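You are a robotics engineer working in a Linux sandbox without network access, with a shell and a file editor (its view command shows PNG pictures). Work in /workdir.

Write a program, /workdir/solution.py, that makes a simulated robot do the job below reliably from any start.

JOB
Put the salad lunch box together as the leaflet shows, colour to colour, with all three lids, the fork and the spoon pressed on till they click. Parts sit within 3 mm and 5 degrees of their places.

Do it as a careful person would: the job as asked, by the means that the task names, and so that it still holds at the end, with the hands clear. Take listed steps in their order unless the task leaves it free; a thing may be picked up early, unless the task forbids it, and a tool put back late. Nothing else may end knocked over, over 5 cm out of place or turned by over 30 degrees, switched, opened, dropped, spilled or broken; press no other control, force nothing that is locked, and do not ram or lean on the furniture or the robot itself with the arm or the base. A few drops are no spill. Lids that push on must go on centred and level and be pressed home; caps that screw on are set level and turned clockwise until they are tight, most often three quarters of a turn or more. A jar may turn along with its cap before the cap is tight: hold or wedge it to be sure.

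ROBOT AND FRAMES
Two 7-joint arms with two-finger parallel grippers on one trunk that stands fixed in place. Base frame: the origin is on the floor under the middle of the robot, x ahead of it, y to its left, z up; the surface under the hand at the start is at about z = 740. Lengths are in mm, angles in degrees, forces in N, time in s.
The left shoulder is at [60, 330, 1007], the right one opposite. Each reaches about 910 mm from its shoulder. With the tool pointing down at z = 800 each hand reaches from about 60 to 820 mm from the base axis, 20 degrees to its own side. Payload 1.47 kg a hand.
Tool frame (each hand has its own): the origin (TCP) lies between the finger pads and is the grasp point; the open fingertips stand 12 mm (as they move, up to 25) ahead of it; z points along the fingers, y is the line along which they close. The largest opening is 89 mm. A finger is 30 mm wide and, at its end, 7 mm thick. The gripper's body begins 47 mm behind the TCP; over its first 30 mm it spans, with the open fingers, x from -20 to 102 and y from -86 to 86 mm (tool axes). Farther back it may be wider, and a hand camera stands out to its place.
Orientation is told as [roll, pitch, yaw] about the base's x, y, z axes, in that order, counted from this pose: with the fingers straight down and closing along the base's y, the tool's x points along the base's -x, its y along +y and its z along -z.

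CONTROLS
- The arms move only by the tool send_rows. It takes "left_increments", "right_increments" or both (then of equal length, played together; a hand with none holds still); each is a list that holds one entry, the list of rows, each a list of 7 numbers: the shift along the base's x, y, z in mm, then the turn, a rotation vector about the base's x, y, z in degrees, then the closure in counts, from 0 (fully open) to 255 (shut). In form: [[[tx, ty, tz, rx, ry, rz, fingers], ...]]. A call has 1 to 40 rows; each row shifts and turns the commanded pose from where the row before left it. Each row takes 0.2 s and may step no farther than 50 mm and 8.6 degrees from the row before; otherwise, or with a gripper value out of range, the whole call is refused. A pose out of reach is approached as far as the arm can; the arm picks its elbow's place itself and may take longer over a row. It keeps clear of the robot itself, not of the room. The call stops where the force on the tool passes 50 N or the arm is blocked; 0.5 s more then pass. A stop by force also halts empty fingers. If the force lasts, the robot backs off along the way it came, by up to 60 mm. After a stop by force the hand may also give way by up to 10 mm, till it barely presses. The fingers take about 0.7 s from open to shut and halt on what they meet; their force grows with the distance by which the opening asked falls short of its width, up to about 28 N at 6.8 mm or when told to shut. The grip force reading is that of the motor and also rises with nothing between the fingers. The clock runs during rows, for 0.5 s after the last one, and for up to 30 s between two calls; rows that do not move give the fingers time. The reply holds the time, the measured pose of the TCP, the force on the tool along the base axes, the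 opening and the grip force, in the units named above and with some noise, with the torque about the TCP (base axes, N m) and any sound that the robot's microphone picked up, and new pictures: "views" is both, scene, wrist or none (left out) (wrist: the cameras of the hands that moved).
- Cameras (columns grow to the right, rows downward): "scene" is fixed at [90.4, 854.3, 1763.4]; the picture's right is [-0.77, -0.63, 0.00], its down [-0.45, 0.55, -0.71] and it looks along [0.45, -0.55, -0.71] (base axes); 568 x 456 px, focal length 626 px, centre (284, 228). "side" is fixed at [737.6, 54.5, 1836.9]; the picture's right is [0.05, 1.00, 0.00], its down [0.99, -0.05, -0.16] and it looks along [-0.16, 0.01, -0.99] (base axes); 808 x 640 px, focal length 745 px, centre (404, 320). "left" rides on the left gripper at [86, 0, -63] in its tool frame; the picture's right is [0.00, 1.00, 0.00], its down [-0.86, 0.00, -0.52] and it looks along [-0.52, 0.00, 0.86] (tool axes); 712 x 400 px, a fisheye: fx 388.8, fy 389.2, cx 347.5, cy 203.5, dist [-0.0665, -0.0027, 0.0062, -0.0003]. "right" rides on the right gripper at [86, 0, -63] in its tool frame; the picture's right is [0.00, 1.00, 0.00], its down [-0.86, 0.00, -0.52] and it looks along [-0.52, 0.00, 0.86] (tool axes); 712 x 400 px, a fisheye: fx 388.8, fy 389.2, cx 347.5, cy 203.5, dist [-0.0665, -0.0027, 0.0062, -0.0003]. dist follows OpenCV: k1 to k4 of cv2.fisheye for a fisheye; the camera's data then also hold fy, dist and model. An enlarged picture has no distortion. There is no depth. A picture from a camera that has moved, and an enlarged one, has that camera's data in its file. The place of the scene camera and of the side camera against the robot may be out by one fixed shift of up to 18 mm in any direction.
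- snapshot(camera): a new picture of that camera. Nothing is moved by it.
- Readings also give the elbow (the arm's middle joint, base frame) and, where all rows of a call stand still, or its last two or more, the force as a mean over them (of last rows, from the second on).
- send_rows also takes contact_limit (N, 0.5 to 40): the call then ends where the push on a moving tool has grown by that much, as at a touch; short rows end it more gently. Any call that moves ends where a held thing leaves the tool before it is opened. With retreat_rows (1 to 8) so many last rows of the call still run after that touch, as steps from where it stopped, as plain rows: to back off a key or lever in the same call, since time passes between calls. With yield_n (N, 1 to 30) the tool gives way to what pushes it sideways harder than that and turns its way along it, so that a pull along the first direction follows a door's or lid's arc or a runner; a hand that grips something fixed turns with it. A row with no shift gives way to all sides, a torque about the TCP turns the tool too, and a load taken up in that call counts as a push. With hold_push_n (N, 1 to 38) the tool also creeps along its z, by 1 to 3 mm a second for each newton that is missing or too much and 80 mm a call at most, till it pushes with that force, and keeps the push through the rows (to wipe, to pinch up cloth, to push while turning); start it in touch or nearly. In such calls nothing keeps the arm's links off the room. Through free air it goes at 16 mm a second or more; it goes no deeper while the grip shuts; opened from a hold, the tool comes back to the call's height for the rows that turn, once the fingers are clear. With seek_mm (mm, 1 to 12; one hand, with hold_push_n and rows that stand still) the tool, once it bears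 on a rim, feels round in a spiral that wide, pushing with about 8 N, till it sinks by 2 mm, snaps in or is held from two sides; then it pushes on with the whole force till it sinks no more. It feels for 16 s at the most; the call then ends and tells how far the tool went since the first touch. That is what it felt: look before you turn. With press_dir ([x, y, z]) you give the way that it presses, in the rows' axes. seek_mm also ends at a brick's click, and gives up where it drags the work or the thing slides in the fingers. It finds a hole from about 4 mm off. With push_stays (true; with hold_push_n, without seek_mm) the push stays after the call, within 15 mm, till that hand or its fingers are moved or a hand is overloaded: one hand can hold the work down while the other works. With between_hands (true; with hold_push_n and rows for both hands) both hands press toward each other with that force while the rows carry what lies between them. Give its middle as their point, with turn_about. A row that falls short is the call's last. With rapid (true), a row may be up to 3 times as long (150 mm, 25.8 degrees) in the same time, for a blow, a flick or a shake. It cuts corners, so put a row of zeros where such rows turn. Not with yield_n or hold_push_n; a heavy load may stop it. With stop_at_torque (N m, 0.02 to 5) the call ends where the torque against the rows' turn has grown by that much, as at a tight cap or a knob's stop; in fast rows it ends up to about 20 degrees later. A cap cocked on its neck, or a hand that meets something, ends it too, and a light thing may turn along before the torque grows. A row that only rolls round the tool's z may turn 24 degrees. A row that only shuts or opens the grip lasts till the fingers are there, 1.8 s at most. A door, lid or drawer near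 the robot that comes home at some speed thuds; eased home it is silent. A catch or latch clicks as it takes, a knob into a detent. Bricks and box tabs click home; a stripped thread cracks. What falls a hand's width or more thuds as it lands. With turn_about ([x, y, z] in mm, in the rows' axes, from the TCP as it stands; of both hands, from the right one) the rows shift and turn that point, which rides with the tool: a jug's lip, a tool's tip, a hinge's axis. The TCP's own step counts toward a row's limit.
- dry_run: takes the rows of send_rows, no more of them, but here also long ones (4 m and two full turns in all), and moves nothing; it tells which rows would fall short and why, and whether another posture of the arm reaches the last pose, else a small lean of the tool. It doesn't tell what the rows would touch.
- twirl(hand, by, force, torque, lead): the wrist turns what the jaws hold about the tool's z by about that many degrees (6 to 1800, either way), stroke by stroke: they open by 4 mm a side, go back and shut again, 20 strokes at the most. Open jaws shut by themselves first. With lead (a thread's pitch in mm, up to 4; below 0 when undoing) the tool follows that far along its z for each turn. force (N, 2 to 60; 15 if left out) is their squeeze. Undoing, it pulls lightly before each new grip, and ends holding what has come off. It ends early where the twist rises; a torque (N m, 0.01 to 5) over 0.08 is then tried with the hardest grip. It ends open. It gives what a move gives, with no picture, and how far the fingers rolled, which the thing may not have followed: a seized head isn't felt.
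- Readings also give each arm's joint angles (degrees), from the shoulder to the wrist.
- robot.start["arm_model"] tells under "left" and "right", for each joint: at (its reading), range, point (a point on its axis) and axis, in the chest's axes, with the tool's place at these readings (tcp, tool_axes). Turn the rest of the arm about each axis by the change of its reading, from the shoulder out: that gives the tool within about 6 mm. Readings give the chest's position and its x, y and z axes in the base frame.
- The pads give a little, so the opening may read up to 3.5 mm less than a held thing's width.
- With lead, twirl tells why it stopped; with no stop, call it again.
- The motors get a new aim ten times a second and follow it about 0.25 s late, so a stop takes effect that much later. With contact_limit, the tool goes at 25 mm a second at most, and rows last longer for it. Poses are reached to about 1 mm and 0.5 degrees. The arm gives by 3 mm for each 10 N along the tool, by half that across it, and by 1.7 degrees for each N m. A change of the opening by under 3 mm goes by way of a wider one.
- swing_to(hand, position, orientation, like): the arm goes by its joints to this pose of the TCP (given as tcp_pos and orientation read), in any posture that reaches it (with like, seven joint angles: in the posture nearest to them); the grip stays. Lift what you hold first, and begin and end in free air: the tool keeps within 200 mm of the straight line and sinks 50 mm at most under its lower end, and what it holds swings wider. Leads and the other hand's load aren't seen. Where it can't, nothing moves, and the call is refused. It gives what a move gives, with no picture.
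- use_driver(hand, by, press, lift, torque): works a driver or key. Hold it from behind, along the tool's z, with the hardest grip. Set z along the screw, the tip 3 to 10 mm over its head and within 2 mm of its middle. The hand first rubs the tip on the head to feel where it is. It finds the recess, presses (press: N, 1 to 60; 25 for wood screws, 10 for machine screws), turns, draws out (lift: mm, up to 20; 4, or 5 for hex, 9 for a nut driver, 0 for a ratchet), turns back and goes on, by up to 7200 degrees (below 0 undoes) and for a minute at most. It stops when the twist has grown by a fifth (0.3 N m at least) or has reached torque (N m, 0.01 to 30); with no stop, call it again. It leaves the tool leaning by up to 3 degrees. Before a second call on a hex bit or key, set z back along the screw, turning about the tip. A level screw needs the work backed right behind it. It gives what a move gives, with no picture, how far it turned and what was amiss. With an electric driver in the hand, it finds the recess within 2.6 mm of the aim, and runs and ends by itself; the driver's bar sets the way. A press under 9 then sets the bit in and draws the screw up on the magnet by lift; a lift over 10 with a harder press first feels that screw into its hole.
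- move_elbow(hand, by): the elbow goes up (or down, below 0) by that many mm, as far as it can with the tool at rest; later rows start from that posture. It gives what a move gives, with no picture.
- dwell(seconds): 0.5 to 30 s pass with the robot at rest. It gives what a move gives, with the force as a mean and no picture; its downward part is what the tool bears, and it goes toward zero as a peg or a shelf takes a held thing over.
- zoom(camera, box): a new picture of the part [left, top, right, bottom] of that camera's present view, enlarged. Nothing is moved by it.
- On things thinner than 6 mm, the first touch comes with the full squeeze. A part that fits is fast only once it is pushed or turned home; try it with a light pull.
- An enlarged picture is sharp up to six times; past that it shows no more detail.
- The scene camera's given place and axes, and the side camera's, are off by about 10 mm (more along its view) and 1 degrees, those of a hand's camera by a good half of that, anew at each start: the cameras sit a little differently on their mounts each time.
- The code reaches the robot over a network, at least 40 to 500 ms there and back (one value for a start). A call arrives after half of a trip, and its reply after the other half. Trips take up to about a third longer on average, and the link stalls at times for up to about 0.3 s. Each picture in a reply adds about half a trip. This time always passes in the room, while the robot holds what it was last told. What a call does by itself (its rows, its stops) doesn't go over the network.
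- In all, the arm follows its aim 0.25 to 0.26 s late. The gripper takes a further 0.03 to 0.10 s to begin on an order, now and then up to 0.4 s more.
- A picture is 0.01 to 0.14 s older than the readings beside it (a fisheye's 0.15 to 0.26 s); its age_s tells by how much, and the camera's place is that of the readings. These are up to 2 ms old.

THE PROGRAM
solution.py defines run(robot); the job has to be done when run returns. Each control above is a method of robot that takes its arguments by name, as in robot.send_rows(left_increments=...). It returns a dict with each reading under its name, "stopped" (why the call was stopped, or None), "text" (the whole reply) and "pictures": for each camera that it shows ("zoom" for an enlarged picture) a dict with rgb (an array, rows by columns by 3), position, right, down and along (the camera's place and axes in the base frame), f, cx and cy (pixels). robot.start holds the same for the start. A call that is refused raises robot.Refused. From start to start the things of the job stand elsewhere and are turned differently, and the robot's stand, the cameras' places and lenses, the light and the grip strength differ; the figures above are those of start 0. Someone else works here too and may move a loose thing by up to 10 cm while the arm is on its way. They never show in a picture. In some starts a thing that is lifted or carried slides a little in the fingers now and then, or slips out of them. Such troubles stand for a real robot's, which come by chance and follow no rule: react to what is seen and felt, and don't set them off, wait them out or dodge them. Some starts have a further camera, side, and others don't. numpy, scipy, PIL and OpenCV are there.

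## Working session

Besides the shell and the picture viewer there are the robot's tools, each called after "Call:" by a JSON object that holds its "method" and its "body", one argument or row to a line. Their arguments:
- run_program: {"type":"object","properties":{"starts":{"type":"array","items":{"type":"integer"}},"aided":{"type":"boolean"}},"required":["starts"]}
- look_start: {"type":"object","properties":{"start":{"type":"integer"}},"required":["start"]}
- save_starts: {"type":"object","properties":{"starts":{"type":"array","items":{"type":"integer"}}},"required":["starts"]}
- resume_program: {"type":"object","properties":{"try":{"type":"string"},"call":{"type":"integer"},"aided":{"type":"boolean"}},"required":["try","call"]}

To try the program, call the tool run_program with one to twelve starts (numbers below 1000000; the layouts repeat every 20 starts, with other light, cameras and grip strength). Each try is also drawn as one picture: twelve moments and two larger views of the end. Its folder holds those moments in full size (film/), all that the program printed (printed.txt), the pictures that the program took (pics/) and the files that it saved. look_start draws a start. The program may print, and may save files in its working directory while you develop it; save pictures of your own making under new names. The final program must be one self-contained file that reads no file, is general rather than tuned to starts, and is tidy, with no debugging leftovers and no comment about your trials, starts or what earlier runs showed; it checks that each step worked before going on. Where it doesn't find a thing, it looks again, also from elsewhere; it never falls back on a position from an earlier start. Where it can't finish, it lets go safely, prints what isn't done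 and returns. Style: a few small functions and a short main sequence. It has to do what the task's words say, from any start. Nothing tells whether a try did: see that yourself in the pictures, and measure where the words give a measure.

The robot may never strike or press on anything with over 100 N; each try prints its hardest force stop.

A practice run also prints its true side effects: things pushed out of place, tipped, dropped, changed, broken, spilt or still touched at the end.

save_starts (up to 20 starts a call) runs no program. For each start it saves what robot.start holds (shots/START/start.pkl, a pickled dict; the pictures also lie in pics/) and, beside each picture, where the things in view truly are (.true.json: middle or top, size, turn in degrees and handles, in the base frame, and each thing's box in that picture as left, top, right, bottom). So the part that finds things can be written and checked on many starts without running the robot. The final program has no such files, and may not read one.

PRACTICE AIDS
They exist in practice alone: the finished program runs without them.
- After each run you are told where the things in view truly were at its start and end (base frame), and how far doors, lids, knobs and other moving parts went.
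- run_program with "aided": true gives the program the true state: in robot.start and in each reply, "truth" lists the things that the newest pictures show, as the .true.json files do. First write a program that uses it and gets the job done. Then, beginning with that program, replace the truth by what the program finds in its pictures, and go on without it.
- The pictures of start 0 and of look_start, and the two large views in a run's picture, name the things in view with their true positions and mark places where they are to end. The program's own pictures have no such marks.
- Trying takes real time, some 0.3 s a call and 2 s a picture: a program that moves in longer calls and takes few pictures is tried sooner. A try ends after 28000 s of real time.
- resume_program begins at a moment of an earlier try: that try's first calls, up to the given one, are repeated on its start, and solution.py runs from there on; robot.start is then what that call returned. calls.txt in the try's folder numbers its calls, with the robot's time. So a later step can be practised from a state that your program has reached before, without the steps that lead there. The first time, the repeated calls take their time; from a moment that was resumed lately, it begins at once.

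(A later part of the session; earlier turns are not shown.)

```bash
cd /workdir/dev; wc -l src/*.py; cat build.sh stub.sh; cat src/f_job.py
```

```text
   78 src/a_geometry.py
  212 src/b_parts.py
  220 src/c_vision.py
  167 src/d_arm.py
  114 src/e_plan.py
  459 src/f_job.py
 1250 total
#!/bin/bash
cd /workdir/dev; python3 - <<'PY'
import glob
open('/workdir/solution.py','w').write('\n\n\n'.join(open(f).read().strip('\n') for f in sorted(glob.glob('src/*.py')))+'\n')
PY
python3 -m py_compile ../solution.py; wc ../solution.py; awk 'length>120{print FILENAME": "FNR": "length}' src/*.py; python3 -m pyflakes ../solution.py 2>/dev/null
#!/bin/bash
printf "import sys; sys.path.insert(0,'/workdir/dev')\nfrom wrap import main as run\n" > /workdir/solution.py
# --------------------------------------------------------------------- job

class Job:
    def __init__(self, robot):
        self.arms = [Arm(robot, "left"), Arm(robot, "right")]
        self.troubles = (Trouble, robot.Refused)
        self.tub, (self.board, self.rail) = make_tub(), make_board()
        self.parts, self.done = leaflet(self.tub), []
        self.doubted = []  # things that may have been moved since they were seen

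    def other(self, arm):
        return self.arms[arm is self.arms[0]]

    def things(self, *but):
        every = self.tub, self.board, self.rail, *self.parts
        return [thing for thing in every if thing not in but and thing.pose is not None]

    def park(self, arm):
        """Put the hand aside, where its camera watches the tub."""
        if self.tub.pose is None:
            arm.swing(arm.home)
        elif not arm.parked:
            watched = self.tub.pose[:3, 3] + (0, 0, TUB_HEIGHT)
            eye = np.clip(watched + (-200, 440 * arm.side, 330), (400, -640, 0), (600, 640, 2000))
            T = tool_pose(bearing(watched - eye), 80)
            T[:3, 3] = eye - (T @ CAMERA)[:3, 3]
            arm.rise(SWING_HEIGHT)
            arm.swing(T)
            arm.grip(FULL_OPENING)
            arm.parked = True

    def use(self, arm):
        if not self.other(arm).offers:
            self.park(self.other(arm))
        arm.parked = False
        arm.rise(SWING_HEIGHT)

    # ---- looking

    def scan(self):
        """Views of the whole table, for each hand."""
        views = {arm: [] for arm in self.arms}
        for arm in self.arms:
            self.use(arm)
            for y, x in product((80, 260, 440), (480, 660)):
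                arm.aim(np.array([x, 50 + y * arm.side, TABLE]), 450, 25)
                views[arm].append(arm.look())
        return views

    def survey(self):
        """Look over the table, set both cameras right on the tub and find the parts."""
        views = self.scan()
        every = sum(views.values(), [])
        found = likeliest(sightings(self.tub, every, guesses(self.tub, every, TABLE + BOARD_THICKNESS)), least=0.05)
        if found is None:
            raise Trouble("the tub is not to be seen")
        self.tub.pose = flat(*found[:3, 3], bearing(found[:3, 0]))
        self.calibrate(views)
        self.board.pose = self.rail.pose = self.tub.pose
        for part in self.parts:
            self.identify(part, every)

    def calibrate(self, views):
        """Find how the cameras sit on their mounts from views of the tub from all sides."""
        close = {arm: [] for arm in self.arms}
        for arm in self.arms:
            self.use(arm)
            for stance in ((300, 10, 0, 100), (250, 20, 20), (300, 10, 0, -100), (250, 20, -20), (260, 50)):
                arm.aim(self.tub.pose[:3, 3] + (0, 0, 40), *stance)
                close[arm].append(arm.look(self.tub.points))
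            self.park(arm)
            close[arm].append(arm.look(self.tub.points, margin=40))
            close[arm] += showing(self.tub, self.tub.pose, views[arm])

        spread = np.array([7, 7, 9, 0.8, 0.8, 0.8] * 2 + [8, 8, 8, 1.5])

        def draw(x):
            for arm, mount in zip(self.arms, np.reshape((x * spread)[:12], (2, 6))):
                arm.mount = mount
                for view in close[arm] + views[arm]:
                    view.remount(mount)
            return drawn(self.tub, self.tub.pose @ flat(*(x * spread)[12:]), sum(close.values(), []), fully=True)

        x, score = adjust(draw, len(spread))
        draw(x)
        self.tub.pose = self.tub.pose @ flat(*(x * spread)[12:])
        if score < 0.3:
            raise Trouble("the cameras could not be set right")

    def update(self, part, T):
        """Note the part's new pose. What is put together slides on the board as one."""
        box = [self.tub, *self.done]
        if part not in box:
            part.pose = T
            return
        change = inv(part.pose) @ T
        shift = part.pose @ flat(*change[:2, 3], 0, (bearing(change[:, 0]) + 90) % 180 - 90) @ inv(part.pose)
        for piece in box:
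            piece.pose = shift @ piece.pose

    def identify(self, part, views):
        """Find the part in the views, on the board or else on top of something."""
        alike = [thing for thing in self.things(part) if thing.blocks[0].colour == part.blocks[0].colour]
        top, seen = [(0, 0, part.corners[:, 2].max())], []
        for shapes, ground in product(([part], part.guises), self.board.pose[2, 3] + np.arange(0, 70, 22)):
            for shape in shapes:
                seen += [(score, T) for score, T in sightings(shape, views, guesses(shape, views, ground))
                         if all(thing.distance(apply(T, top)) > 2.5 for thing in alike)]
            if likeliest(seen, least=0.42) is not None:
                break
        found = likeliest(seen)
        if found is not None:
            self.update(part, levelled(part, found))
        return found is not None

    def track(self, part, views, spread, least=0.25, drops=(0,)):
        """Refine the part's pose; False if the views do not show it about where it was, or that much lower."""
        fits = [fit(part, raised(part.pose, -drop), views, spread) for drop in drops]
        found, score = max(fits, key=lambda found: found[1] - apart(found[0], part.pose) / 200)
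        if score > least:
            self.update(part, found)
        return score > least

    def inspect(self, part, distance=330, sway=20, margin=110):
        """Three views of the place where the part is thought to be."""
        spot = part.points.mean(0)
        arm = min(self.arms, key=lambda arm: (arm.offers, norm(spot - arm.shoulder) + 150 * arm.parked))
        self.use(arm)
        views = []
        for stance in ((30 + 0.75 * sway, 0), (30 - 0.75 * sway, sway), (30 - 0.75 * sway, -sway)):
            arm.aim(spot, distance, *stance)
            views.append(arm.look(part.points, margin=margin))
        return views

    def search(self, part):
        """Look for the part where it was last seen, then all over the table."""
        if part.pose is None or not self.identify(part, self.inspect(part)):
            if not (self.identify(part, sum(self.scan().values(), [])) and self.identify(part, self.inspect(part))):
                raise Trouble(f"the {part.name} is not to be seen")

    def locate_in_place(self, part):
        """Measure the part against its base; False if it is not about at its place."""
        part.pose = part.place
        views = self.inspect(part, distance=280, sway=14, margin=70)
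        if not self.track(part, views, IN_ITS_PLACE, least=0.3):
            return False
        part.pose = levelled(part, part.pose)
        self.track(part.base, views, ON_THE_BOARD)
        return True

    # ---- handling

    def hover(self, arm, T):
        """Bring the hand high above the pose."""
        self.use(arm)
        above = [raised(T, z - T[2, 3]) for z in np.arange(max(SWING_HEIGHT, T[2, 3] + 80), CARRY_HEIGHT + 19, -10)]
        arm.swing(next((T for T in above if arm.reaches(T)), above[-1]))

    def pick(self, part, way):
        """Take the part up. Gives the tool's pose in the part's frame."""
        arm = way.arm
        self.hover(arm, part.pose @ way.offset @ way.grasp)
        arm.grip(FULL_OPENING)
        self.check_lies(part, arm)
        way = way_to_pick(part, part.pose, way, self.things(part)) or way
        part.pose = part.pose @ way.offset
        arm.grip(way.opening)
        arm.move(raised(part.pose @ way.grasp, max(CARRY_HEIGHT - part.pose[2, 3], 40)))
        arm.move(raised(part.pose @ way.grasp, 30), step=5, contact_limit=5)
        if not arm.stopped:
            self.check_lies(part, arm)
            arm.align(raised(part.pose @ way.grasp, 28), within=0.8)
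            arm.move(part.pose @ way.grasp, step=3, contact_limit=4)
        T = part.pose @ way.grasp
        if arm.pose[2, 3] > T[2, 3] + 3:
            part.blocked += (way.grasp,)
            self.doubted += near(self.things(part, self.tub, self.board, self.rail, *self.done), T, 130)
            raise Trouble(f"the hand met something above the {part.name}")
        if part.thin:
            arm.grip(part.width + part.play)
            arm.sink(T[2, 3] - 10, 0.6, 1.5)
        arm.grip(part.width - 3.5 if part.thin else 0)
        self.check_hold(part, arm)
        grasp = way.grasp @ pose((inv(T) @ arm.pose)[:3, 3] * (1, 0, 1))
        part.pose = arm.pose @ inv(grasp)
        if self.other(arm).offers:
            self.withdraw(self.other(arm))
        arm.rise(arm.pose[2, 3] + CARRY_HEIGHT - part.points[:, 2].min())
        self.check_hold(part, arm)
        return grasp

    def check_lies(self, part, arm):
        before, spread = part.pose, IN_ITS_STAND if part.plate else WHERE_IT_LAY
        if not self.track(part, [arm.look(part.points)], spread) or apart(before, part.pose) > 6:
            raise Trouble(f"the {part.name} is no longer where it was")

    def check_hold(self, part, arm):
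        if not arm.holds(part):
            raise Trouble(f"the {part.name} is not in the hand")

    def carry(self, part, arm, grasp, to):
        """Bring the held part over that pose."""
        T = raised(to, CARRY_HEIGHT - to[2, 3]) @ grasp
        arm.move(T, settle=4)
        if not arm.stopped and (apart(T, arm.pose) > 15 or norm(turn_of(T @ inv(arm.pose))) > 4):
            arm.rise(SWING_HEIGHT)
            arm.swing(raised(T, 20))
            arm.move(T, settle=4)
        part.pose = arm.pose @ inv(grasp)
        if not arm.holds(part):
            part.pose[2, 3] = self.board.pose[2, 3]
        self.check_hold(part, arm)

    def let_go(self, part, arm):
        arm.grip(max(part.width, arm.opening) + part.play)
        arm.rise(SWING_HEIGHT)

    def set_down(self, part, arm, grasp, spot):
        self.carry(part, arm, grasp, spot)
        arm.move(raised(spot, 20) @ grasp, step=5, contact_limit=4)
        if not arm.stopped:
            arm.align(raised(spot, 20) @ grasp)
            arm.sink((spot @ grasp)[2, 3] - 6, 2, 3)
        part.pose = spot

    def measure_held(self, part, arm):
        """Look at the held part and its base with both hands. Gives the tool's pose in the part's frame."""
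        views = [eye.look(part.points, part.base.points) for eye in (arm, self.other(arm))]
        for piece in finger_pieces(arm.opening):
            views[1].hide(apply(arm.pose, piece))
        if not self.track(part, views, IN_THE_HAND, drops=range(0, np.ptp(part.band), 6)):
            raise Trouble(f"the {part.name} has shifted in the hand")
        for view in views:
            view.hide(apply(part.pose, part.blocks[0].corners))
        if not self.track(part.base, views, ON_THE_BOARD, least=0.18):
            self.doubted.append(part.base)
            raise Trouble(f"the {part.base.name} is no longer where it was")
        return inv(part.pose) @ arm.pose

    def insert(self, part, way, grasp):
        """Lower the held part into its place; if it catches, lift it, measure anew and try a little to the side."""
        arm = way.arm
        for nudge in ((0, 0), (0, 0), (1.3, 0), (-1.3, 0), (0, 1), (0, -1), (2.6, 0), (-2.6, 0)):
            self.carry(part, arm, grasp, part.place @ way.offset)
            grasp = self.measure_held(part, arm)
            way = best_way(arm, part, grasp, [part.place], self.things(part), [way.opening], part.slack,
                           [bearing(way.offset[:3, 0])]) or way
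            T = part.place @ flat(*nudge) @ way.offset @ grasp
            arm.move(raised(T, CARRY_HEIGHT - part.place[2, 3]), step=10)
            arm.move(raised(T, part.entry + 3), step=5, contact_limit=4)
            if not arm.stopped:
                arm.align(raised(T, part.entry + 3))
                part.pose = arm.pose @ inv(grasp)
                self.check_hold(part, arm)
                if arm.sink(T[2, 3] - 1, 2, 5) < 4.5:
                    return
            arm.rise(T[2, 3] + CARRY_HEIGHT - part.place[2, 3])
        raise Trouble(f"the {part.name} does not go in")

    def transfer(self, part, plan):
        """Take the part to its place. If it does not go in, put it back."""
        arm, clicks, origin = plan.pick.arm, plan.pick.arm.clicks, None
        try:
            grasp = self.pick(part, plan.pick)
            origin = part.pose if part.pose[2, 3] < CARRY_HEIGHT else part.place
            self.insert(part, plan.put, grasp)
            if part.clicks and arm.clicks == clicks:
                arm.press(12)
        except self.troubles:
            if origin is not None and arm.holds(part):
                self.set_down(part, arm, grasp, origin)
            raise
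        finally:
            self.let_go(part, arm)
            part.clicked = arm.clicks > clicks

    def withdraw(self, arm):
        """Give up what the hand holds out, and get out of the way."""
        arm.grip(arm.opening + 12)
        arm.move(arm.pose @ flat(z=-100), step=10)
        arm.offers = False
        self.park(arm)

    def hand_over(self, part, way, puts):
        """Take up a fallen divider by its edges and hold it out upright, for the other hand to put it in."""
        plate, giver, grasp = part.plate, way.arm, None
        try:
            grasp = self.pick(plate, way)
            giver.rise(SWING_HEIGHT + 50)
            giver.swing(raised(giver.offer, 50))
            giver.move(giver.offer)
            giver.offers = True
            held = giver.pose @ inv(grasp)
            part.pose = flat(*held[:3, 3] - (0, 0, plate.width / 2), bearing(held[:3, 0]))
            self.check_hold(plate, giver)
            seen = likeliest(sightings(part, self.inspect(part, 260, 14, 40), [part.pose]))
            puts = [put for put in puts if put.arm is not giver]
            plan = seen is not None and best_plan(part, seen, puts, [make_hand(giver.pose)])
            if not plan:
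                raise Trouble(f"the other hand cannot take the {part.name}")
            part.pose = seen
            self.transfer(part, plan)
        finally:
            giver.offers = False
            if grasp is not None and giver.holds(plate):
                self.hover(giver, plate.pose @ grasp)
                self.set_down(plate, giver, grasp, plate.pose)
            if not giver.parked:
                self.let_go(plate, giver)

    def recover(self, part, puts):
        """Put a fallen divider in, or else slide it to where it can be gripped. Tells whether it is in its place."""
        plate = part.plate
        plate.pose, part.pose = part.pose @ inv(FALLEN), None
        offers = [Way(3 * cost, arm, grasp, flat(), 0) for (cost, grasp), arm in product(grasps(plate), self.arms)
                  if any(put.arm is not arm for put in puts)]
        plan = self.plan(plate, offers)
        if not plan:
            self.slide_clear(plate, offers)
            return False
        self.hand_over(part, plan.pick, puts)
        return self.secure(part)

    def stages(self, part, puts):
        """Poses on free spots before the board from which the part can be put in; then those where it can be righted."""
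        things = self.things(part)
        front = apply(self.board.pose, (-235 - np.ptp(part.corners[:, 1]) / 2, 0, -BOARD_THICKNESS))
        spots = [flat(*front + (0, y, 0), bearing(part.place[:3, 0])) for y in range(-400, 401, 50)]
        good = []
        for spot in sorted(spots, key=lambda spot: apart(spot, part.pose)):
            if gaps(part, spot, self.things(part, self.board)).min() > 20 and best_plan(part, spot, puts, things):
                good.append(spot)
                yield spot
        for spot in good[:4] * part.rolls:
            righted = ways_to_put(self.arms, part, [spot], things)
            lying = [spot @ flat(yaw=yaw) @ LYING for yaw in range(0, 360, 60)]
            yield from (T for T in lying if best_plan(part, T, righted, things))

    def set_aside(self, part, puts):
        """Set the part down where it can be taken better. False if there is no way to."""
        things = self.things(part)
        for spot in self.stages(part, puts):
            plan = best_plan(part, part.pose, ways_to_put(self.arms, part, [spot], things), things)
            if plan:
                try:
                    self.set_down(part, plan.put.arm, self.pick(part, plan.pick), spot @ plan.put.offset)
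                finally:
                    self.let_go(part, plan.put.arm)
                return True
        return False

    def slide_clear(self, part, puts):
        """Slide the part over even ground to where there is room to grip it."""
        others, options = self.things(part, self.board), []
        least = np.minimum(gaps(part, part.pose, others) - 0.5, 15)
        for heading in np.radians(ROUND):
            step = 10 * np.array([np.cos(heading), np.sin(heading)])
            for count in range(1, 14):
                T = flat(*count * step) @ part.pose
                ahead = (flat(*2 * step) @ T)[None, :3, 3]
                if abs(self.board.distance(ahead)) > 6 or any(gaps(part, T, others) < least):
                    break
                plan = count in (4, 7, 10, 13) and best_plan(part, T, puts, self.things(part))
                if plan:
                    options.append((plan.cost + count, *count * step))
        if not options:
            raise Trouble(f"there is no way to take the {part.name}")
        self.push(part, 5, min(options)[1:])

    def push(self, part, force, slide=(0, 0)):
        """With the shut fingers, press on the part's top and slide it that far. Gives how much too high it was felt."""
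        top = flat(*apply(part.pose, (*part.spots[0][:2], part.band[1])))
        way = cheapest(ways_to_put(self.arms, TOUCH, [top, flat(*slide) @ top], self.things(part)))
        if way is None:
            raise Trouble(f"there is no room to press the {part.name}")
        arm, clicks, T = way.arm, way.arm.clicks, top @ way.offset @ way.grasp
        self.hover(arm, T)
        arm.grip(0)
        arm.move(raised(T, 20), step=5, contact_limit=5)
        if not arm.stopped:
            arm.align(raised(T, 20), within=0.8)
            if arm.sink(T[2, 3] - 6, 1.5, 2) > 1:
                arm.press(force, slide)
        above = arm.pose[2, 3] - T[2, 3]
        arm.rise(SWING_HEIGHT)
        part.clicked |= arm.clicks > clicks
        part.pose = flat(*slide) @ part.pose
        return above

    def secure(self, part):
        """Check a part that was let go at its place, and push it home if need be. Tells whether it is."""
        if part.plate:
            part.pose = part.place
            return any(abs(self.push(part, force)) < 2.5 for force in (4, 12))
        for pushes in range(4):
            if not self.locate_in_place(part):
                return False
            aside, above, turned = misfit(part)
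            if aside < 2.3 and above < 1.5 and turned < 4 and (part.clicked or not part.clicks or pushes > 1):
                return True
            if aside > 10 or turned > 15 or part.rolls or pushes == 3:
                return False
            if part.clicks:
                self.push(part, 20)
            else:
                self.push(part, 4, (part.place - part.pose)[:2, 3])

    def plan(self, part, puts):
        return None if part.pose is None else best_plan(part, part.pose, puts, self.things(part))

    def swap_twins(self, part, puts):
        """Of two like parts, begin with the other if that one can be gripped, unless this one lies in the way."""
        for twin in self.things(part, *self.done):
            if twin.name == part.name and self.plan(twin, puts) and apart(part.pose, part.place) > 90:
                part.pose, twin.pose = twin.pose, part.pose
                return True
        return False

    def attempt(self, part):
        """Put the part in, or else bring it to where it can be taken better. Tells whether it is in its place."""
        while self.doubted:
            self.search(self.doubted.pop())
        self.search(part)
        puts = ways_to_put(self.arms, part, [part.place], self.things(part), part.slack)
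        if part.fallen:
            return self.recover(part, puts)
        plan = self.plan(part, puts)
        if plan:
            self.transfer(part, plan)
            return self.secure(part)
        if part.plate:
            raise Trouble(f"there is no way to take the {part.name}")
        if not self.swap_twins(part, puts) and not self.set_aside(part, puts):
            self.slide_clear(part, puts)
        return False

    def install(self, part):
        for _ in range(10):
            try:
                if self.attempt(part):
                    self.done.append(part)
                    return
            except self.troubles as trouble:
                print(trouble)
        raise Trouble(f"the {part.name} is not in its place")


def run(robot):
    job = Job(robot)
    try:
        job.survey()
        for part in job.parts:
            job.install(part)
    except job.troubles as trouble:
        print(f"Stopped: {trouble}. Not done:", ", ".join(part.name for part in job.parts if part not in job.done))
    for arm in job.arms:
        with suppress(*job.troubles):
            job.park(arm)
```

```bash
cd /workdir/dev; cat src/a_geometry.py src/b_parts.py
```

```text
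"""Puts the salad lunch box together, step by step as the leaflet shows.

Lengths are in mm and angles in degrees. A pose is a 4 x 4 matrix. A part's own
frame has its origin in the middle of its foot, x along its length and z up.
"""
from contextlib import suppress
from dataclasses import dataclass
from functools import cache, cached_property
from itertools import product

import cv2
import numpy as np
from scipy.spatial.transform import Rotation


class Trouble(Exception):
    """A step did not work."""


# ---------------------------------------------------------------- geometry

def pose(position=(0, 0, 0), turn=(0, 0, 0)):
    T = np.eye(4)
    T[:3, :3] = Rotation.from_rotvec(np.array(turn, float), degrees=True).as_matrix()
    T[:3, 3] = position
    return T


def flat(x=0, y=0, z=0, yaw=0):
    return pose((x, y, z), (0, 0, yaw))


def raised(T, by):
    return flat(z=by) @ T


def apply(T, points):
    return np.asarray(points, float) @ T[:3, :3].T + T[:3, 3]


def apart(T, other):
    return norm((T - other)[:3, 3])


def turn_of(T):
    return Rotation.from_matrix(T[:3, :3]).as_rotvec(degrees=True)


def bearing(v):
    return np.degrees(np.arctan2(v[1], v[0]))


def tilt_of(T):
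    return np.degrees(np.arccos(np.clip(T[2, 2], -1, 1)))


inv, norm = np.linalg.inv, np.linalg.norm
DOWN = pose(turn=(180, 0, 0))


def tool_pose(heading, lean):
    """The tool with its camera toward `heading` and its fingers leaning that way."""
    return flat(yaw=heading) @ pose(turn=(0, -lean, 0)) @ DOWN


def tilt_and_heading(T):
    """The tool's tilt about the x and y axes of its heading, and that heading."""
    axis = np.cross([0, 0, -1], T[:3, 2])
    tilt = axis / max(norm(axis), 1e-9) * (180 - tilt_of(T))
    heading = bearing((pose(turn=-tilt) @ T)[:3, 0])
    return np.r_[apply(flat(yaw=-heading), tilt)[:2], heading]


def lattice(xs, ys, zs, pitch):
    axes = [np.linspace(a, b, int(np.ceil(abs(b - a) / pitch)) + 1) for a, b in (xs, ys, zs)]
    return np.stack(np.meshgrid(*axes), -1).reshape(-1, 3)


# ------------------------------------------------------------------- parts

@dataclass
class Block:
    """A convex block with rounded corners. Its levels are (height, inset) pairs.

    A block without a colour is only an obstacle; one with a wall is open at the top; a hand may enter a roomy one.
    A faint one helps to recognise its part, but is too often hidden to follow the part by.
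    """
    colour: str
    length: float
    width: float
    radius: float
    levels: list
    x: float = 0
    y: float = 0
    wall: float = 0
    roomy: bool = False
    faint: bool = False

    def ring(self, z, inset):
        steps = 9 if self.radius > 5 else 3
        angle = np.concatenate([np.linspace(k, k + 1, steps) for k in range(4)]) * np.pi / 2
        signs = np.repeat([(1, 1), (-1, 1), (-1, -1), (1, -1)], steps, axis=0)
        hubs = signs * (self.length / 2 - self.radius, self.width / 2 - self.radius) + (self.x, self.y)
        return np.c_[hubs + (self.radius - inset) * np.c_[np.cos(angle), np.sin(angle)], np.full(len(hubs), z)]

    def top(self, inward):
        return self.ring(self.levels[-1][0], self.levels[-1][1] + inward)

    @cached_property
    def corners(self):
        return np.vstack([self.ring(*level) for level in self.levels])

    @cached_property
    def from_above(self):
        """The sets of corners whose hulls show as edges: the whole block, its top, its opening."""
        return [self.corners, *map(self.top, sorted({0, self.wall}))]

    @cached_property
    def from_below(self):
        return [self.corners, self.ring(*self.levels[0])]

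    def distance(self, points):
        """The least distance of the points from the block and from what it may stand on."""
        out = abs(points[:, :2] - (self.x, self.y)) - (self.length / 2, self.width / 2) + self.radius
        aside = norm(np.maximum(out, 0), axis=1) + np.minimum(out.max(1), 0) - self.radius
        if self.roomy:
            aside = abs(aside + self.wall / 2) - self.wall / 2
        return np.max([aside, points[:, 2] - self.levels[-1][0], self.levels[0][0] - 22 - points[:, 2]], 0).min()


def upright(low, high, bevel=0):
    if not bevel:
        return [(low, 0), (high, 0)]
    return [(low, bevel), (low + bevel, 0), (high - bevel, 0), (high, bevel)]


@dataclass(eq=False)
class Part:
    name: str
    blocks: list
    goal: np.ndarray = None      # its place on its base
    base: "Part" = None
    width: float = 0             # between the fingers, which close along its y
    band: tuple = ()             # the heights between which the pads hold it
    spots: tuple = ((0, 0, 0),)  # where it may be held, the best first
    yaws: tuple = (0,)           # the turns that leave it the same
    play: float = 5              # how far the fingers open to let it go
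    entry: float = 12            # how far above its place the close fit begins
    slack: tuple = ((0, 0),)     # the heights and rolls with which it may be let go
    clicks: bool = False
    rolls: bool = False          # it may lie on its side
    thin: bool = False           # the fingertips must touch the ground to grip it, and squeeze gently
    tilts: tuple = ((0, 0),)     # about which bearings, and how far, it may be found tilted
    guises: tuple = ()           # of a divider: how it looks when it leans, and when it lies flat
    pose: np.ndarray = None
    clicked: bool = False
    blocked: tuple = ()          # the grasps at which the hand met something

    @cached_property
    def corners(self):
        return np.vstack([block.corners for block in self.blocks])

    @property
    def points(self):
        return apply(self.pose, self.corners)

    @property
    def place(self):
        return self.base.pose @ self.goal

    @property
    def headings(self):
        return (0,) if len(self.yaws) > 1 else EITHER_WAY

    @property
    def plate(self):
        return self.guises[-1] if self.guises else None

    @property
    def telltale(self):
        """The height of the patch of colour by which it is spotted."""
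        return self.band[1] if self.plate else self.blocks[0].corners[:, 2].mean()

    @property
    def fallen(self):
        return self.plate is not None and tilt_of(self.pose) > 50

    def distance(self, points):
        own = apply(inv(self.pose), points)
        return min(block.distance(own) for block in self.blocks)


ROUND, EITHER_WAY = tuple(range(0, 360, 15)), (0, 180)
TIPPED = ((0, 0), *product(ROUND[::6], [20]))
TUB_HEIGHT, FLOOR, BOARD_THICKNESS = 66, 4, 12
TABLE = 740
CARRY_HEIGHT, SWING_HEIGHT = TABLE + 120, TABLE + 200  # of a held part's foot; of the TCP
RINGS = {"yellow": (39, -67.5), "orange": (-39, -67.5)}
CLIP_ROWS = {"purple": 46, "red": -46}
FALLEN = pose((0, 25.8, 1.5), (90, 0, 0))  # a divider's frame in that of its plate
LYING = pose((-22, 0, 20), (0, 87, 0))     # a pot on its side
TOUCH = Part("spot for the shut fingers", [], band=(0, 3), yaws=ROUND, play=0)


def make_tub():
    return Part("tub", [
        Block("teal", 160, 220, 16, upright(0, TUB_HEIGHT), wall=2.8, roomy=True),
        *[Block(colour, 50, 50, 25, upright(FLOOR, 9.7), *at, wall=2.2, faint=True)
          for colour, at in RINGS.items()],
        *[Block(None, 6, 10, 0, upright(FLOOR, 56), x, -26) for x in (74, -74)],
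        Block(None, 10, 6, 0, upright(FLOOR, 56), 0, -104)])


def make_board():
    """The board with the table under it, and its back rail, about the tub's place."""
    table = Block(None, 3000, 3000, 0, upright(-50, -BOARD_THICKNESS))
    return (Part("board", [Block(None, 330, 860, 0, upright(-BOARD_THICKNESS, 0), -60), table]),
            Part("rail", [Block(None, 14, 860, 0, upright(0, 26), 98)]))


def make_hand(T):
    """A hand that holds a divider by its edges, as an obstacle."""
    return Part("hand", [Block(None, 30, 80, 0, upright(-20, 23)), Block(None, 16, 150, 0, upright(-60, -22)),
                         Block(None, 170, 110, 0, upright(-260, -48), 25)], pose=T)


def make_pack(tub, x):
    return Part("freezer pack", [Block("blue", 103.8, 49.7, 8.7, upright(0, 17.6, 1.8))], flat(x, 42, FLOOR, 90), tub,
                width=50, band=(9, 18), spots=tuple(product((0, 15, -15, 32, -32), [0], [0])), yaws=EITHER_WAY, play=4,
                entry=6, slack=tuple(product((0, 3, 6, 9), (0, 5, -5, 10, -10))), tilts=(*TIPPED, (90, 50), (270, 50)))


def make_grid(tub):
    blocks = [Block("green", 123.6, 150.6, 12, upright(0, 3)), Block("green", 40, 10, 3, upright(3, 27))]
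    return Part("drain grid", blocks, flat(0, 43, FLOOR + 18, 90), tub,
                width=10, band=(8, 27), yaws=EITHER_WAY, play=10, entry=45, tilts=TIPPED)


def make_pot(name, colour, tub):
    blocks = [Block(colour, 44.2, 44.2, 22.1, [(0, 2.4), (44, 0)], wall=3.1)]
    return Part(name, blocks, flat(*RINGS[colour], FLOOR), tub, width=44, band=(29, 44), yaws=ROUND,
                entry=8, rolls=True, tilts=(*TIPPED, *product(ROUND[::2], [90]), (0, 180)))


def make_pot_lid(name, colour, tub):
    return Part(name, [Block(colour, 50.4, 50.4, 25.2, upright(0, 13.5))], flat(*RINGS[colour], 38), tub,
                width=50.5, band=(3, 14), yaws=ROUND, clicks=True, tilts=TIPPED)


def make_divider(name, length, goal, tub, ribs=(), **holding):
    channel = [Block("pale", 2.6, 6, 0, upright(0, 50), x, -4.2, faint=True) for x in ribs]
    shaded, lit = ([Block(colour, length, 2.3, 0, upright(0, 51.6)), *channel] for colour in ("pale", "white"))
    leaning = Part(name, lit, band=(0, 52), tilts=tuple(product([0], (25, -25, 50, -50))), **holding)
    plate = Part(name, [Block("white", length, 51.6, 1, upright(0, 3))], goal, tub, width=52, band=(2, 3),
                 spots=((length / 2 - 4, 0, 0), (length / 2 - 4, 0, 3)), yaws=EITHER_WAY, thin=True)
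    return Part(name, shaded, goal, tub, band=(28, 52), entry=63, guises=(leaning, plate),
                slack=tuple(product(range(0, 16, 3), [0])), **holding)


def make_box_lid(tub):
    blocks = [Block("teal", 70, 14, 4, upright(11, 29)), Block(None, 227, 167, 18, upright(0, 11))]
    for colour, y in CLIP_ROWS.items():
        blocks += [Block(colour, 7.6, 2.6, 0, upright(14, 26.2), x, y + jaw) for x in (-49, 19) for jaw in (7.8, -7.8)]
        blocks += [Block(colour, 7.6, 12.5, 0, upright(11, 17.7), x, y) for x in (-49, 19)]
        blocks += [Block(colour, 2.6, 11.8, 0, upright(11, 25), x, y) for x in (-67, 82)]
    return Part("box lid", blocks, flat(0, 0, 59, -90), tub,
                width=14, band=(14, 31), play=10, entry=9, clicks=True, tilts=TIPPED)


def make_cutlery(name, colour, head, lid):
    blocks = [Block(colour, 100, 11.7, 3, upright(0, 8, 0.8), -22.5), Block(colour, *head)]
    return Part(name, blocks, flat(7.5, CLIP_ROWS[colour], 18), lid, width=12, band=(-1, 8), play=8, entry=10,
                spots=(*product([-22], [0], (0, 2.5, 5)), (-62, 0, 3), (20, 0, 3)),
                slack=tuple(product([0], (0, 4, -4, 8, -8))), clicks=True)


def leaflet(tub):
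    """The parts in the order in which they go in."""
    lid = make_box_lid(tub)
    return [make_pack(tub, 34), make_pack(tub, -34), make_grid(tub),
            make_pot("crouton pot", "yellow", tub), make_pot("dressing pot", "orange", tub),
            make_pot_lid("crouton lid", "yellow", tub), make_pot_lid("dressing lid", "orange", tub),
            make_divider("long divider", 153, flat(0, -26, FLOOR), tub, ribs=(3.6, -3.6),
                         width=8.5, spots=((0, -3, 0),)),
            make_divider("short divider", 78, flat(0, -67.3, FLOOR, 90), tub, width=3, yaws=EITHER_WAY, play=4),
            lid,
            make_cutlery("spoon", "purple", (38, 30.5, 15.2, upright(2, 6), 53.5), lid),
            make_cutlery("fork", "red", (32, 21, 0, upright(2, 6), 56.5), lid)]
```

```bash
cd /workdir/dev; cat src/d_arm.py src/e_plan.py
```

```text
# -------------------------------------------------------------------- arms

FULL_OPENING = 88.8
CAMERA = pose((86, 0, -63), (0, -31.1, 0)) @ flat(yaw=90)
WRIST_BACK, WRIST_OFFSET, ARM_LENGTH = 246.8, 76, 640
ELBOW_UP = (0, 20, 0, 90, 0, 60, 0)


def tip_ahead(opening):
    """How far the fingertips stand ahead of the TCP."""
    return np.sqrt(55 ** 2 - (opening / 2 - 9) ** 2) - 30


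def finger_pieces(opening):
    """Points that outline the fingers' tips and links, in the tool's frame."""
    tip = np.array([0, opening / 2, tip_ahead(opening)])
    knuckle = np.array([0, 53 + 0.36 * opening, -40 - opening ** 2 / 300])
    link = np.linspace(tip + (0, 15, -40), knuckle, 14)
    end = tip + np.vstack([lattice((-15, 15), (0, 7), (-40, -1), 5), lattice((-8, 8), (14, 14), (-40, -9), 4),
                           lattice((-15, 15), (16, 16), (-48, -42), 4)])
    return [piece * (1, side, 1) for piece in (end, np.vstack([link + (7, 0, 0), link - (7, 0, 0)])) for side in (1, -1)]


@cache
def hand_points(opening):
    """Points that outline the whole hand, in the tool's frame."""
    return np.vstack([*finger_pieces(opening),
                      lattice((-22, 33), (-52, 52), (-48, -48), 7),
                      lattice((-24, -24), (-52, 52), (-110, -48), 9),
                      lattice((-58, -58), (-17, 17), (-122, -82), 9),
                      lattice((-50, -50), (-45, 45), (-260, -140), 30),
                      lattice((72, 108), (-15, 15), (-60, -60), 9)])


class Arm:
    def __init__(self, robot, name):
        self.robot, self.name = robot, name
        self.side = 1 if name == "left" else -1
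        self.shoulder = np.array(robot.start["chest position"]) + (60, 330 * self.side, 0)
        self.home = flat(480, 390 * self.side, TABLE + 350) @ tool_pose(0, 25)
        self.offer = flat(540, 20 * self.side, TABLE + 190) @ tool_pose(-92 * self.side, 90) @ flat(yaw=-90 * self.side)
        self.lens = robot.start["pictures"][name]
        self.mount, self.gains = np.zeros(6), None
        self.closure, self.clicks, self.parked, self.offers = 0, 0, False, False
        self.read(robot.start)

    def read(self, reply):
        self.pose = pose(reply[self.name + "_tcp_pos"])
        angles = Rotation.from_euler("xyz", reply[self.name + "_orientation"], degrees=True)
        self.pose[:3, :3] = angles.as_matrix() * (-1, 1, -1)
        self.opening = reply[self.name + "_width"]
        self.stopped = reply.get("stopped")
        heard = [line for line in reply.get("text", "").splitlines() if line.startswith("heard")]
        self.clicks += sum("snap" in line or "click" in line for line in heard)

    def wrist(self, T):
        return T[:3, 3] - WRIST_BACK * T[:3, 2] - self.shoulder

    def stretch(self, T):
        """The length of arm that this tool pose needs."""
        along = self.wrist(T) @ T[:3, 2]
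        return np.hypot(along, norm(self.wrist(T) - along * T[:3, 2]) - WRIST_OFFSET)

    def twist(self, T):
        return (tilt_and_heading(T)[2] - bearing(self.wrist(T)) + 180) % 360 - 180

    def strain(self, T):
        twist, stretch = abs(self.twist(T)), self.stretch(T)
        return twist / 30 + max(0, twist - 125) + max(0, stretch - 600, 340 - stretch) / 4

    def reaches(self, T):
        return 230 < self.stretch(T) < ARM_LENGTH and self.wrist(T)[0] > 190 and abs(self.twist(T)) < 158

    def send(self, rows, **options):
        for i in range(0, len(rows), 40):
            batch = [[*map(float, row), self.closure] for row in rows[i:i + 40]]
            self.read(self.robot.send_rows(**{self.name + "_increments": [batch]}, **options))
            if self.stopped:
                break

    def move(self, T, step=30, settle=2, **options):
        """Go to the pose in a straight line, turning so that what is held level stays level."""
        shift = T[:3, 3] - self.pose[:3, 3]
        a, b = (np.r_[tilt_and_heading(end)[:2], bearing(self.wrist(end)) + self.twist(end)] for end in (self.pose, T))
        count = int(max(norm(shift) / step, norm(b - a) / 7)) + 1
        turns = [flat(yaw=z) @ pose(turn=(x, y, 0)) for x, y, z in np.linspace(a, b, count + 1)]
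        rows = [[*shift / count, *turn_of(q @ inv(p))] for p, q in zip(turns, turns[1:])]
        self.send(rows + [[0] * 6] * settle, **options)

    def swing(self, T):
        """Go to the pose by the joints: with the elbow up if there is a way, if need be round about."""
        for route, elbow_up in (([T], True), ([self.home, T], True), ([T], False)):
            try:
                for goal in route:
                    angles = Rotation.from_matrix(goal[:3, :3] * (-1, 1, -1)).as_euler("xyz", degrees=True)
                    like = np.array([-bearing(self.wrist(goal)), 0, 0, 0, 0, 0, self.twist(goal)]) * self.side + ELBOW_UP
                    self.read(self.robot.swing_to(hand=self.name, position=goal[:3, 3].tolist(), orientation=angles.tolist(),
                                                  **{"like": like.tolist()} if elbow_up else {}))
                return
            except self.robot.Refused:
                continue
        raise Trouble(f"the {self.name} arm finds no way")

    def align(self, T, within=0.35):
        """Correct the pose in small steps till it is right."""
        for _ in range(6):
            if norm((T - self.pose)[:2, 3]) < within and norm(turn_of(T @ inv(self.pose))) < 1.5 * within:
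                break
            self.move(T, step=3)

    def sink(self, z, step, limit):
        """Go straight down to the height, or till the hand is pushed that hard. Gives what is left of the way."""
        way = self.pose[2, 3] - z
        count = int(max(way, 0) / step) + 1
        self.send([[0, 0, -way / count, 0, 0, 0]] * count + [[0] * 6] * 2, contact_limit=limit)
        return self.pose[2, 3] - z

    def rise(self, z):
        """Go straight up to the height, slowly at first."""
        steps = np.diff(np.minimum(np.cumsum([0, 4, 6, 10, 15, 20] + [25] * 12), z - self.pose[2, 3]))
        self.send([[0, 0, step, 0, 0, 0] for step in steps if step > 0] + [[0] * 6])

    def press(self, force, slide=(0, 0)):
        """Press down with that force, and slide that far meanwhile."""
        count = 5 + int(norm(slide) / 5)
        rows = [[0] * 6] * 5 + [[slide[0] / count, slide[1] / count, 0, 0, 0, 0]] * count + [[0] * 6] * 2
        self.send(rows, hold_push_n=force, press_dir=[0, 0, -1])

    def holds(self, part):
        asked = FULL_OPENING * (1 - self.closure / 255)
        return max(part.width - 4, asked + 1.2) < self.opening < part.width + 3

    def grip(self, opening):
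        self.closure = int(np.clip(round(255 * (1 - opening / FULL_OPENING)), 0, 255))
        self.send([[0] * 6] * 2)

    def aim(self, point, distance, lean, sway=0, turn=0):
        """Bring the camera to look at the point, with about that lean, swayed aside and turned about the tool."""
        for more in sorted(range(-40, 60, 4), key=abs):
            T = flat(yaw=bearing(point - self.shoulder)) @ pose(turn=(sway, 0, 0)) @ tool_pose(0, lean + more)
            T = T @ flat(yaw=turn)
            T[:3, 3] = point - apply(T @ CAMERA, (0, -0.12 * distance, distance))
            if 330 < self.stretch(T) < ARM_LENGTH - 15:
                break
        self.swing(T)
        self.grip(FULL_OPENING)

    def look(self, *points, margin=25):
        """An enlarged picture of the points; without any, of the middle of the camera's view."""
        size, centre = np.array(self.lens["rgb"].shape[1::-1]), (self.lens["cx"], self.lens["cy"])
        middle, half = size / 2, size[1] / 2
        if points:
            seen = apply(inv(self.pose @ CAMERA), np.vstack(points))
            aside = norm(seen[:, :2], axis=1, keepdims=True) + 1e-9
            pixels = centre + self.lens["f"] * np.arctan2(aside, seen[:, 2:]) * seen[:, :2] / aside
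            half = min(half, np.ptp(pixels, axis=0).max() / 2 + self.lens["f"] * margin / norm(seen.mean(0)))
            middle = np.clip((pixels.min(0) + pixels.max(0)) / 2, half, size - half)
        box = np.r_[middle - half, middle + half].round().tolist()
        picture = self.robot.zoom(camera=self.name, box=box)["pictures"]["zoom"]
        if self.gains is None:
            self.gains = white_balance(picture["rgb"])
        view = View(picture, (self.pose @ CAMERA)[:3, 3], self.mount, self.gains)
        for piece in finger_pieces(self.opening):
            view.hide(apply(self.pose, piece))
        return view


# ---------------------------------------------------------------- planning

@dataclass
class Way:
    """How a hand meets a part that lies at, or is to come to, some pose."""
    cost: float
    arm: Arm
    grasp: np.ndarray   # the tool in the part's frame
    offset: np.ndarray  # the part as it is held there, in the frame of that pose
    opening: float


@dataclass
class Plan:
    pick: Way
    put: Way

    @property
    def cost(self):
        return self.pick.cost + self.put.cost


def cheapest(options):
    return min(filter(None, options), key=lambda option: option.cost, default=None)


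@cache
def grasps(part):
    """The tool poses, in the part's frame, at which the pads cover its band, each with a cost."""
    found = []
    for lean, spot, heading in product(range(-30, 81 if part.rolls else 61, 10), np.array(part.spots), part.headings):
        T = tool_pose(0, lean)
        pad = apply(T, lattice((-14, 14), (0, 0), (-38, 0), 2) + (0, 0, tip_ahead(part.width)))
        lowest = pad[:, 2].min()
        middle = pad[pad[:, 2] < lowest + np.ptp(part.band), 0].mean()
        cost = max(lean, -3 * lean) / 5 + (lean / 15) ** 2 + abs(spot - part.spots[0]) @ (0.25, 0, 3)
        found.append((cost, flat(*spot + (0, 0, part.band[0] - lowest), heading) @ flat(-middle) @ T))
    if part.rolls:
        reach = flat(z=10 - tip_ahead(part.width))
        found += [(60, flat(z=25) @ tool_pose(0, lean) @ reach) for lean in range(90, 271, 15)]
        found += [(80, flat(z=22) @ pose(turn=(roll, 0, 0)) @ reach) for roll in (90, -90)]
    return found


def clearance(T, opening, things):
    points = apply(T, hand_points(opening))
    return min((thing.distance(points) for thing in things), default=100)


def near(things, T, within=200):
    return [thing for thing in things if thing.distance(T[None, :3, 3]) < within]


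def best_way(arm, part, grasp, path, things, openings, slack=((0, 0),), yaws=None, cost=0):
    """The best way within reach, and clear of the things, to have the part at the poses of the path."""
    best, things = None, near(things, path[0])
    for (lift, roll), yaw, (rank, opening) in product(slack, yaws or part.yaws, enumerate(openings)):
        edge = abs(np.sin(np.radians(roll))) * part.width / 2
        offset = flat(z=lift + edge, yaw=yaw) @ pose(turn=(roll, 0, 0))
        tools = [at @ offset @ grasp for at in path]
        above = max(CARRY_HEIGHT - path[0][2, 3], 30)
        if tilt_of(tools[0]) > 105 and all(map(arm.reaches, tools + [raised(tools[0], above)])):
            effort = cost + lift + abs(roll) + 5 * rank + arm.strain(tools[0])
            if best is None or effort < best.cost:
                room = min(clearance(T, opening, things) for T in tools)
                if room > 0.6:
                    best = cheapest([best, Way(effort + 12 / room, arm, grasp, offset, opening)])
    return best


def ways_to_put(arms, part, path, things, slack=((0, 0),)):
    ways = [best_way(arm, part, grasp, path, things, [part.width + part.play], slack,
                     cost=cost + 15 * sum(grasp is other for other in part.blocked))
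            for (cost, grasp), arm in product(grasps(part), arms)]
    return sorted(filter(None, ways), key=lambda way: way.cost)


def way_to_pick(part, at, put, things):
    across = max(0, -put.arm.side * (at[1, 3] - part.place[1, 3]) - 100)
    return best_way(put.arm, part, put.grasp, [at], things, (part.width + 22, part.width + 8), cost=across / 5)


def best_plan(part, at, puts, things):
    """The best way to take the part from that pose and end with one of the puts, or None."""
    best = None
    for put in puts:
        if best is None or put.cost < best.cost:
            pick = way_to_pick(part, at, put, things)
            best = cheapest([best, pick and Plan(pick, put)])
    return best


def gaps(part, T, things):
    """How far the part would be from each of the things at that pose."""
    low, high = part.corners.min(0), part.corners.max(0)
    footprint = apply(T, lattice((low[0], high[0]), (low[1], high[1]), (0, 0), 8))
    return np.array([thing.distance(footprint) for thing in things])


def levelled(part, T):
    """The pose without the slight tilt that is only noise; a lying part with its y level."""
    pivot = flat(z=np.mean(part.band or 0))
    if tilt_of(T) < (12 if part.plate else 4.5):
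        return flat(*(T @ pivot)[:3, 3], bearing(T[:3, 0])) @ inv(pivot)
    return T @ flat(yaw=bearing(T[2])) if part.yaws == ROUND else T


def misfit(part):
    """How far the part is beside and above its place, and by how many degrees it is turned."""
    error = inv(part.place) @ part.pose
    turned = tilt_of(error) if part.yaws == ROUND else min(norm(turn_of(error @ flat(yaw=y))) for y in part.yaws)
    return norm(error[:2, 3]), error[2, 3], turned
```

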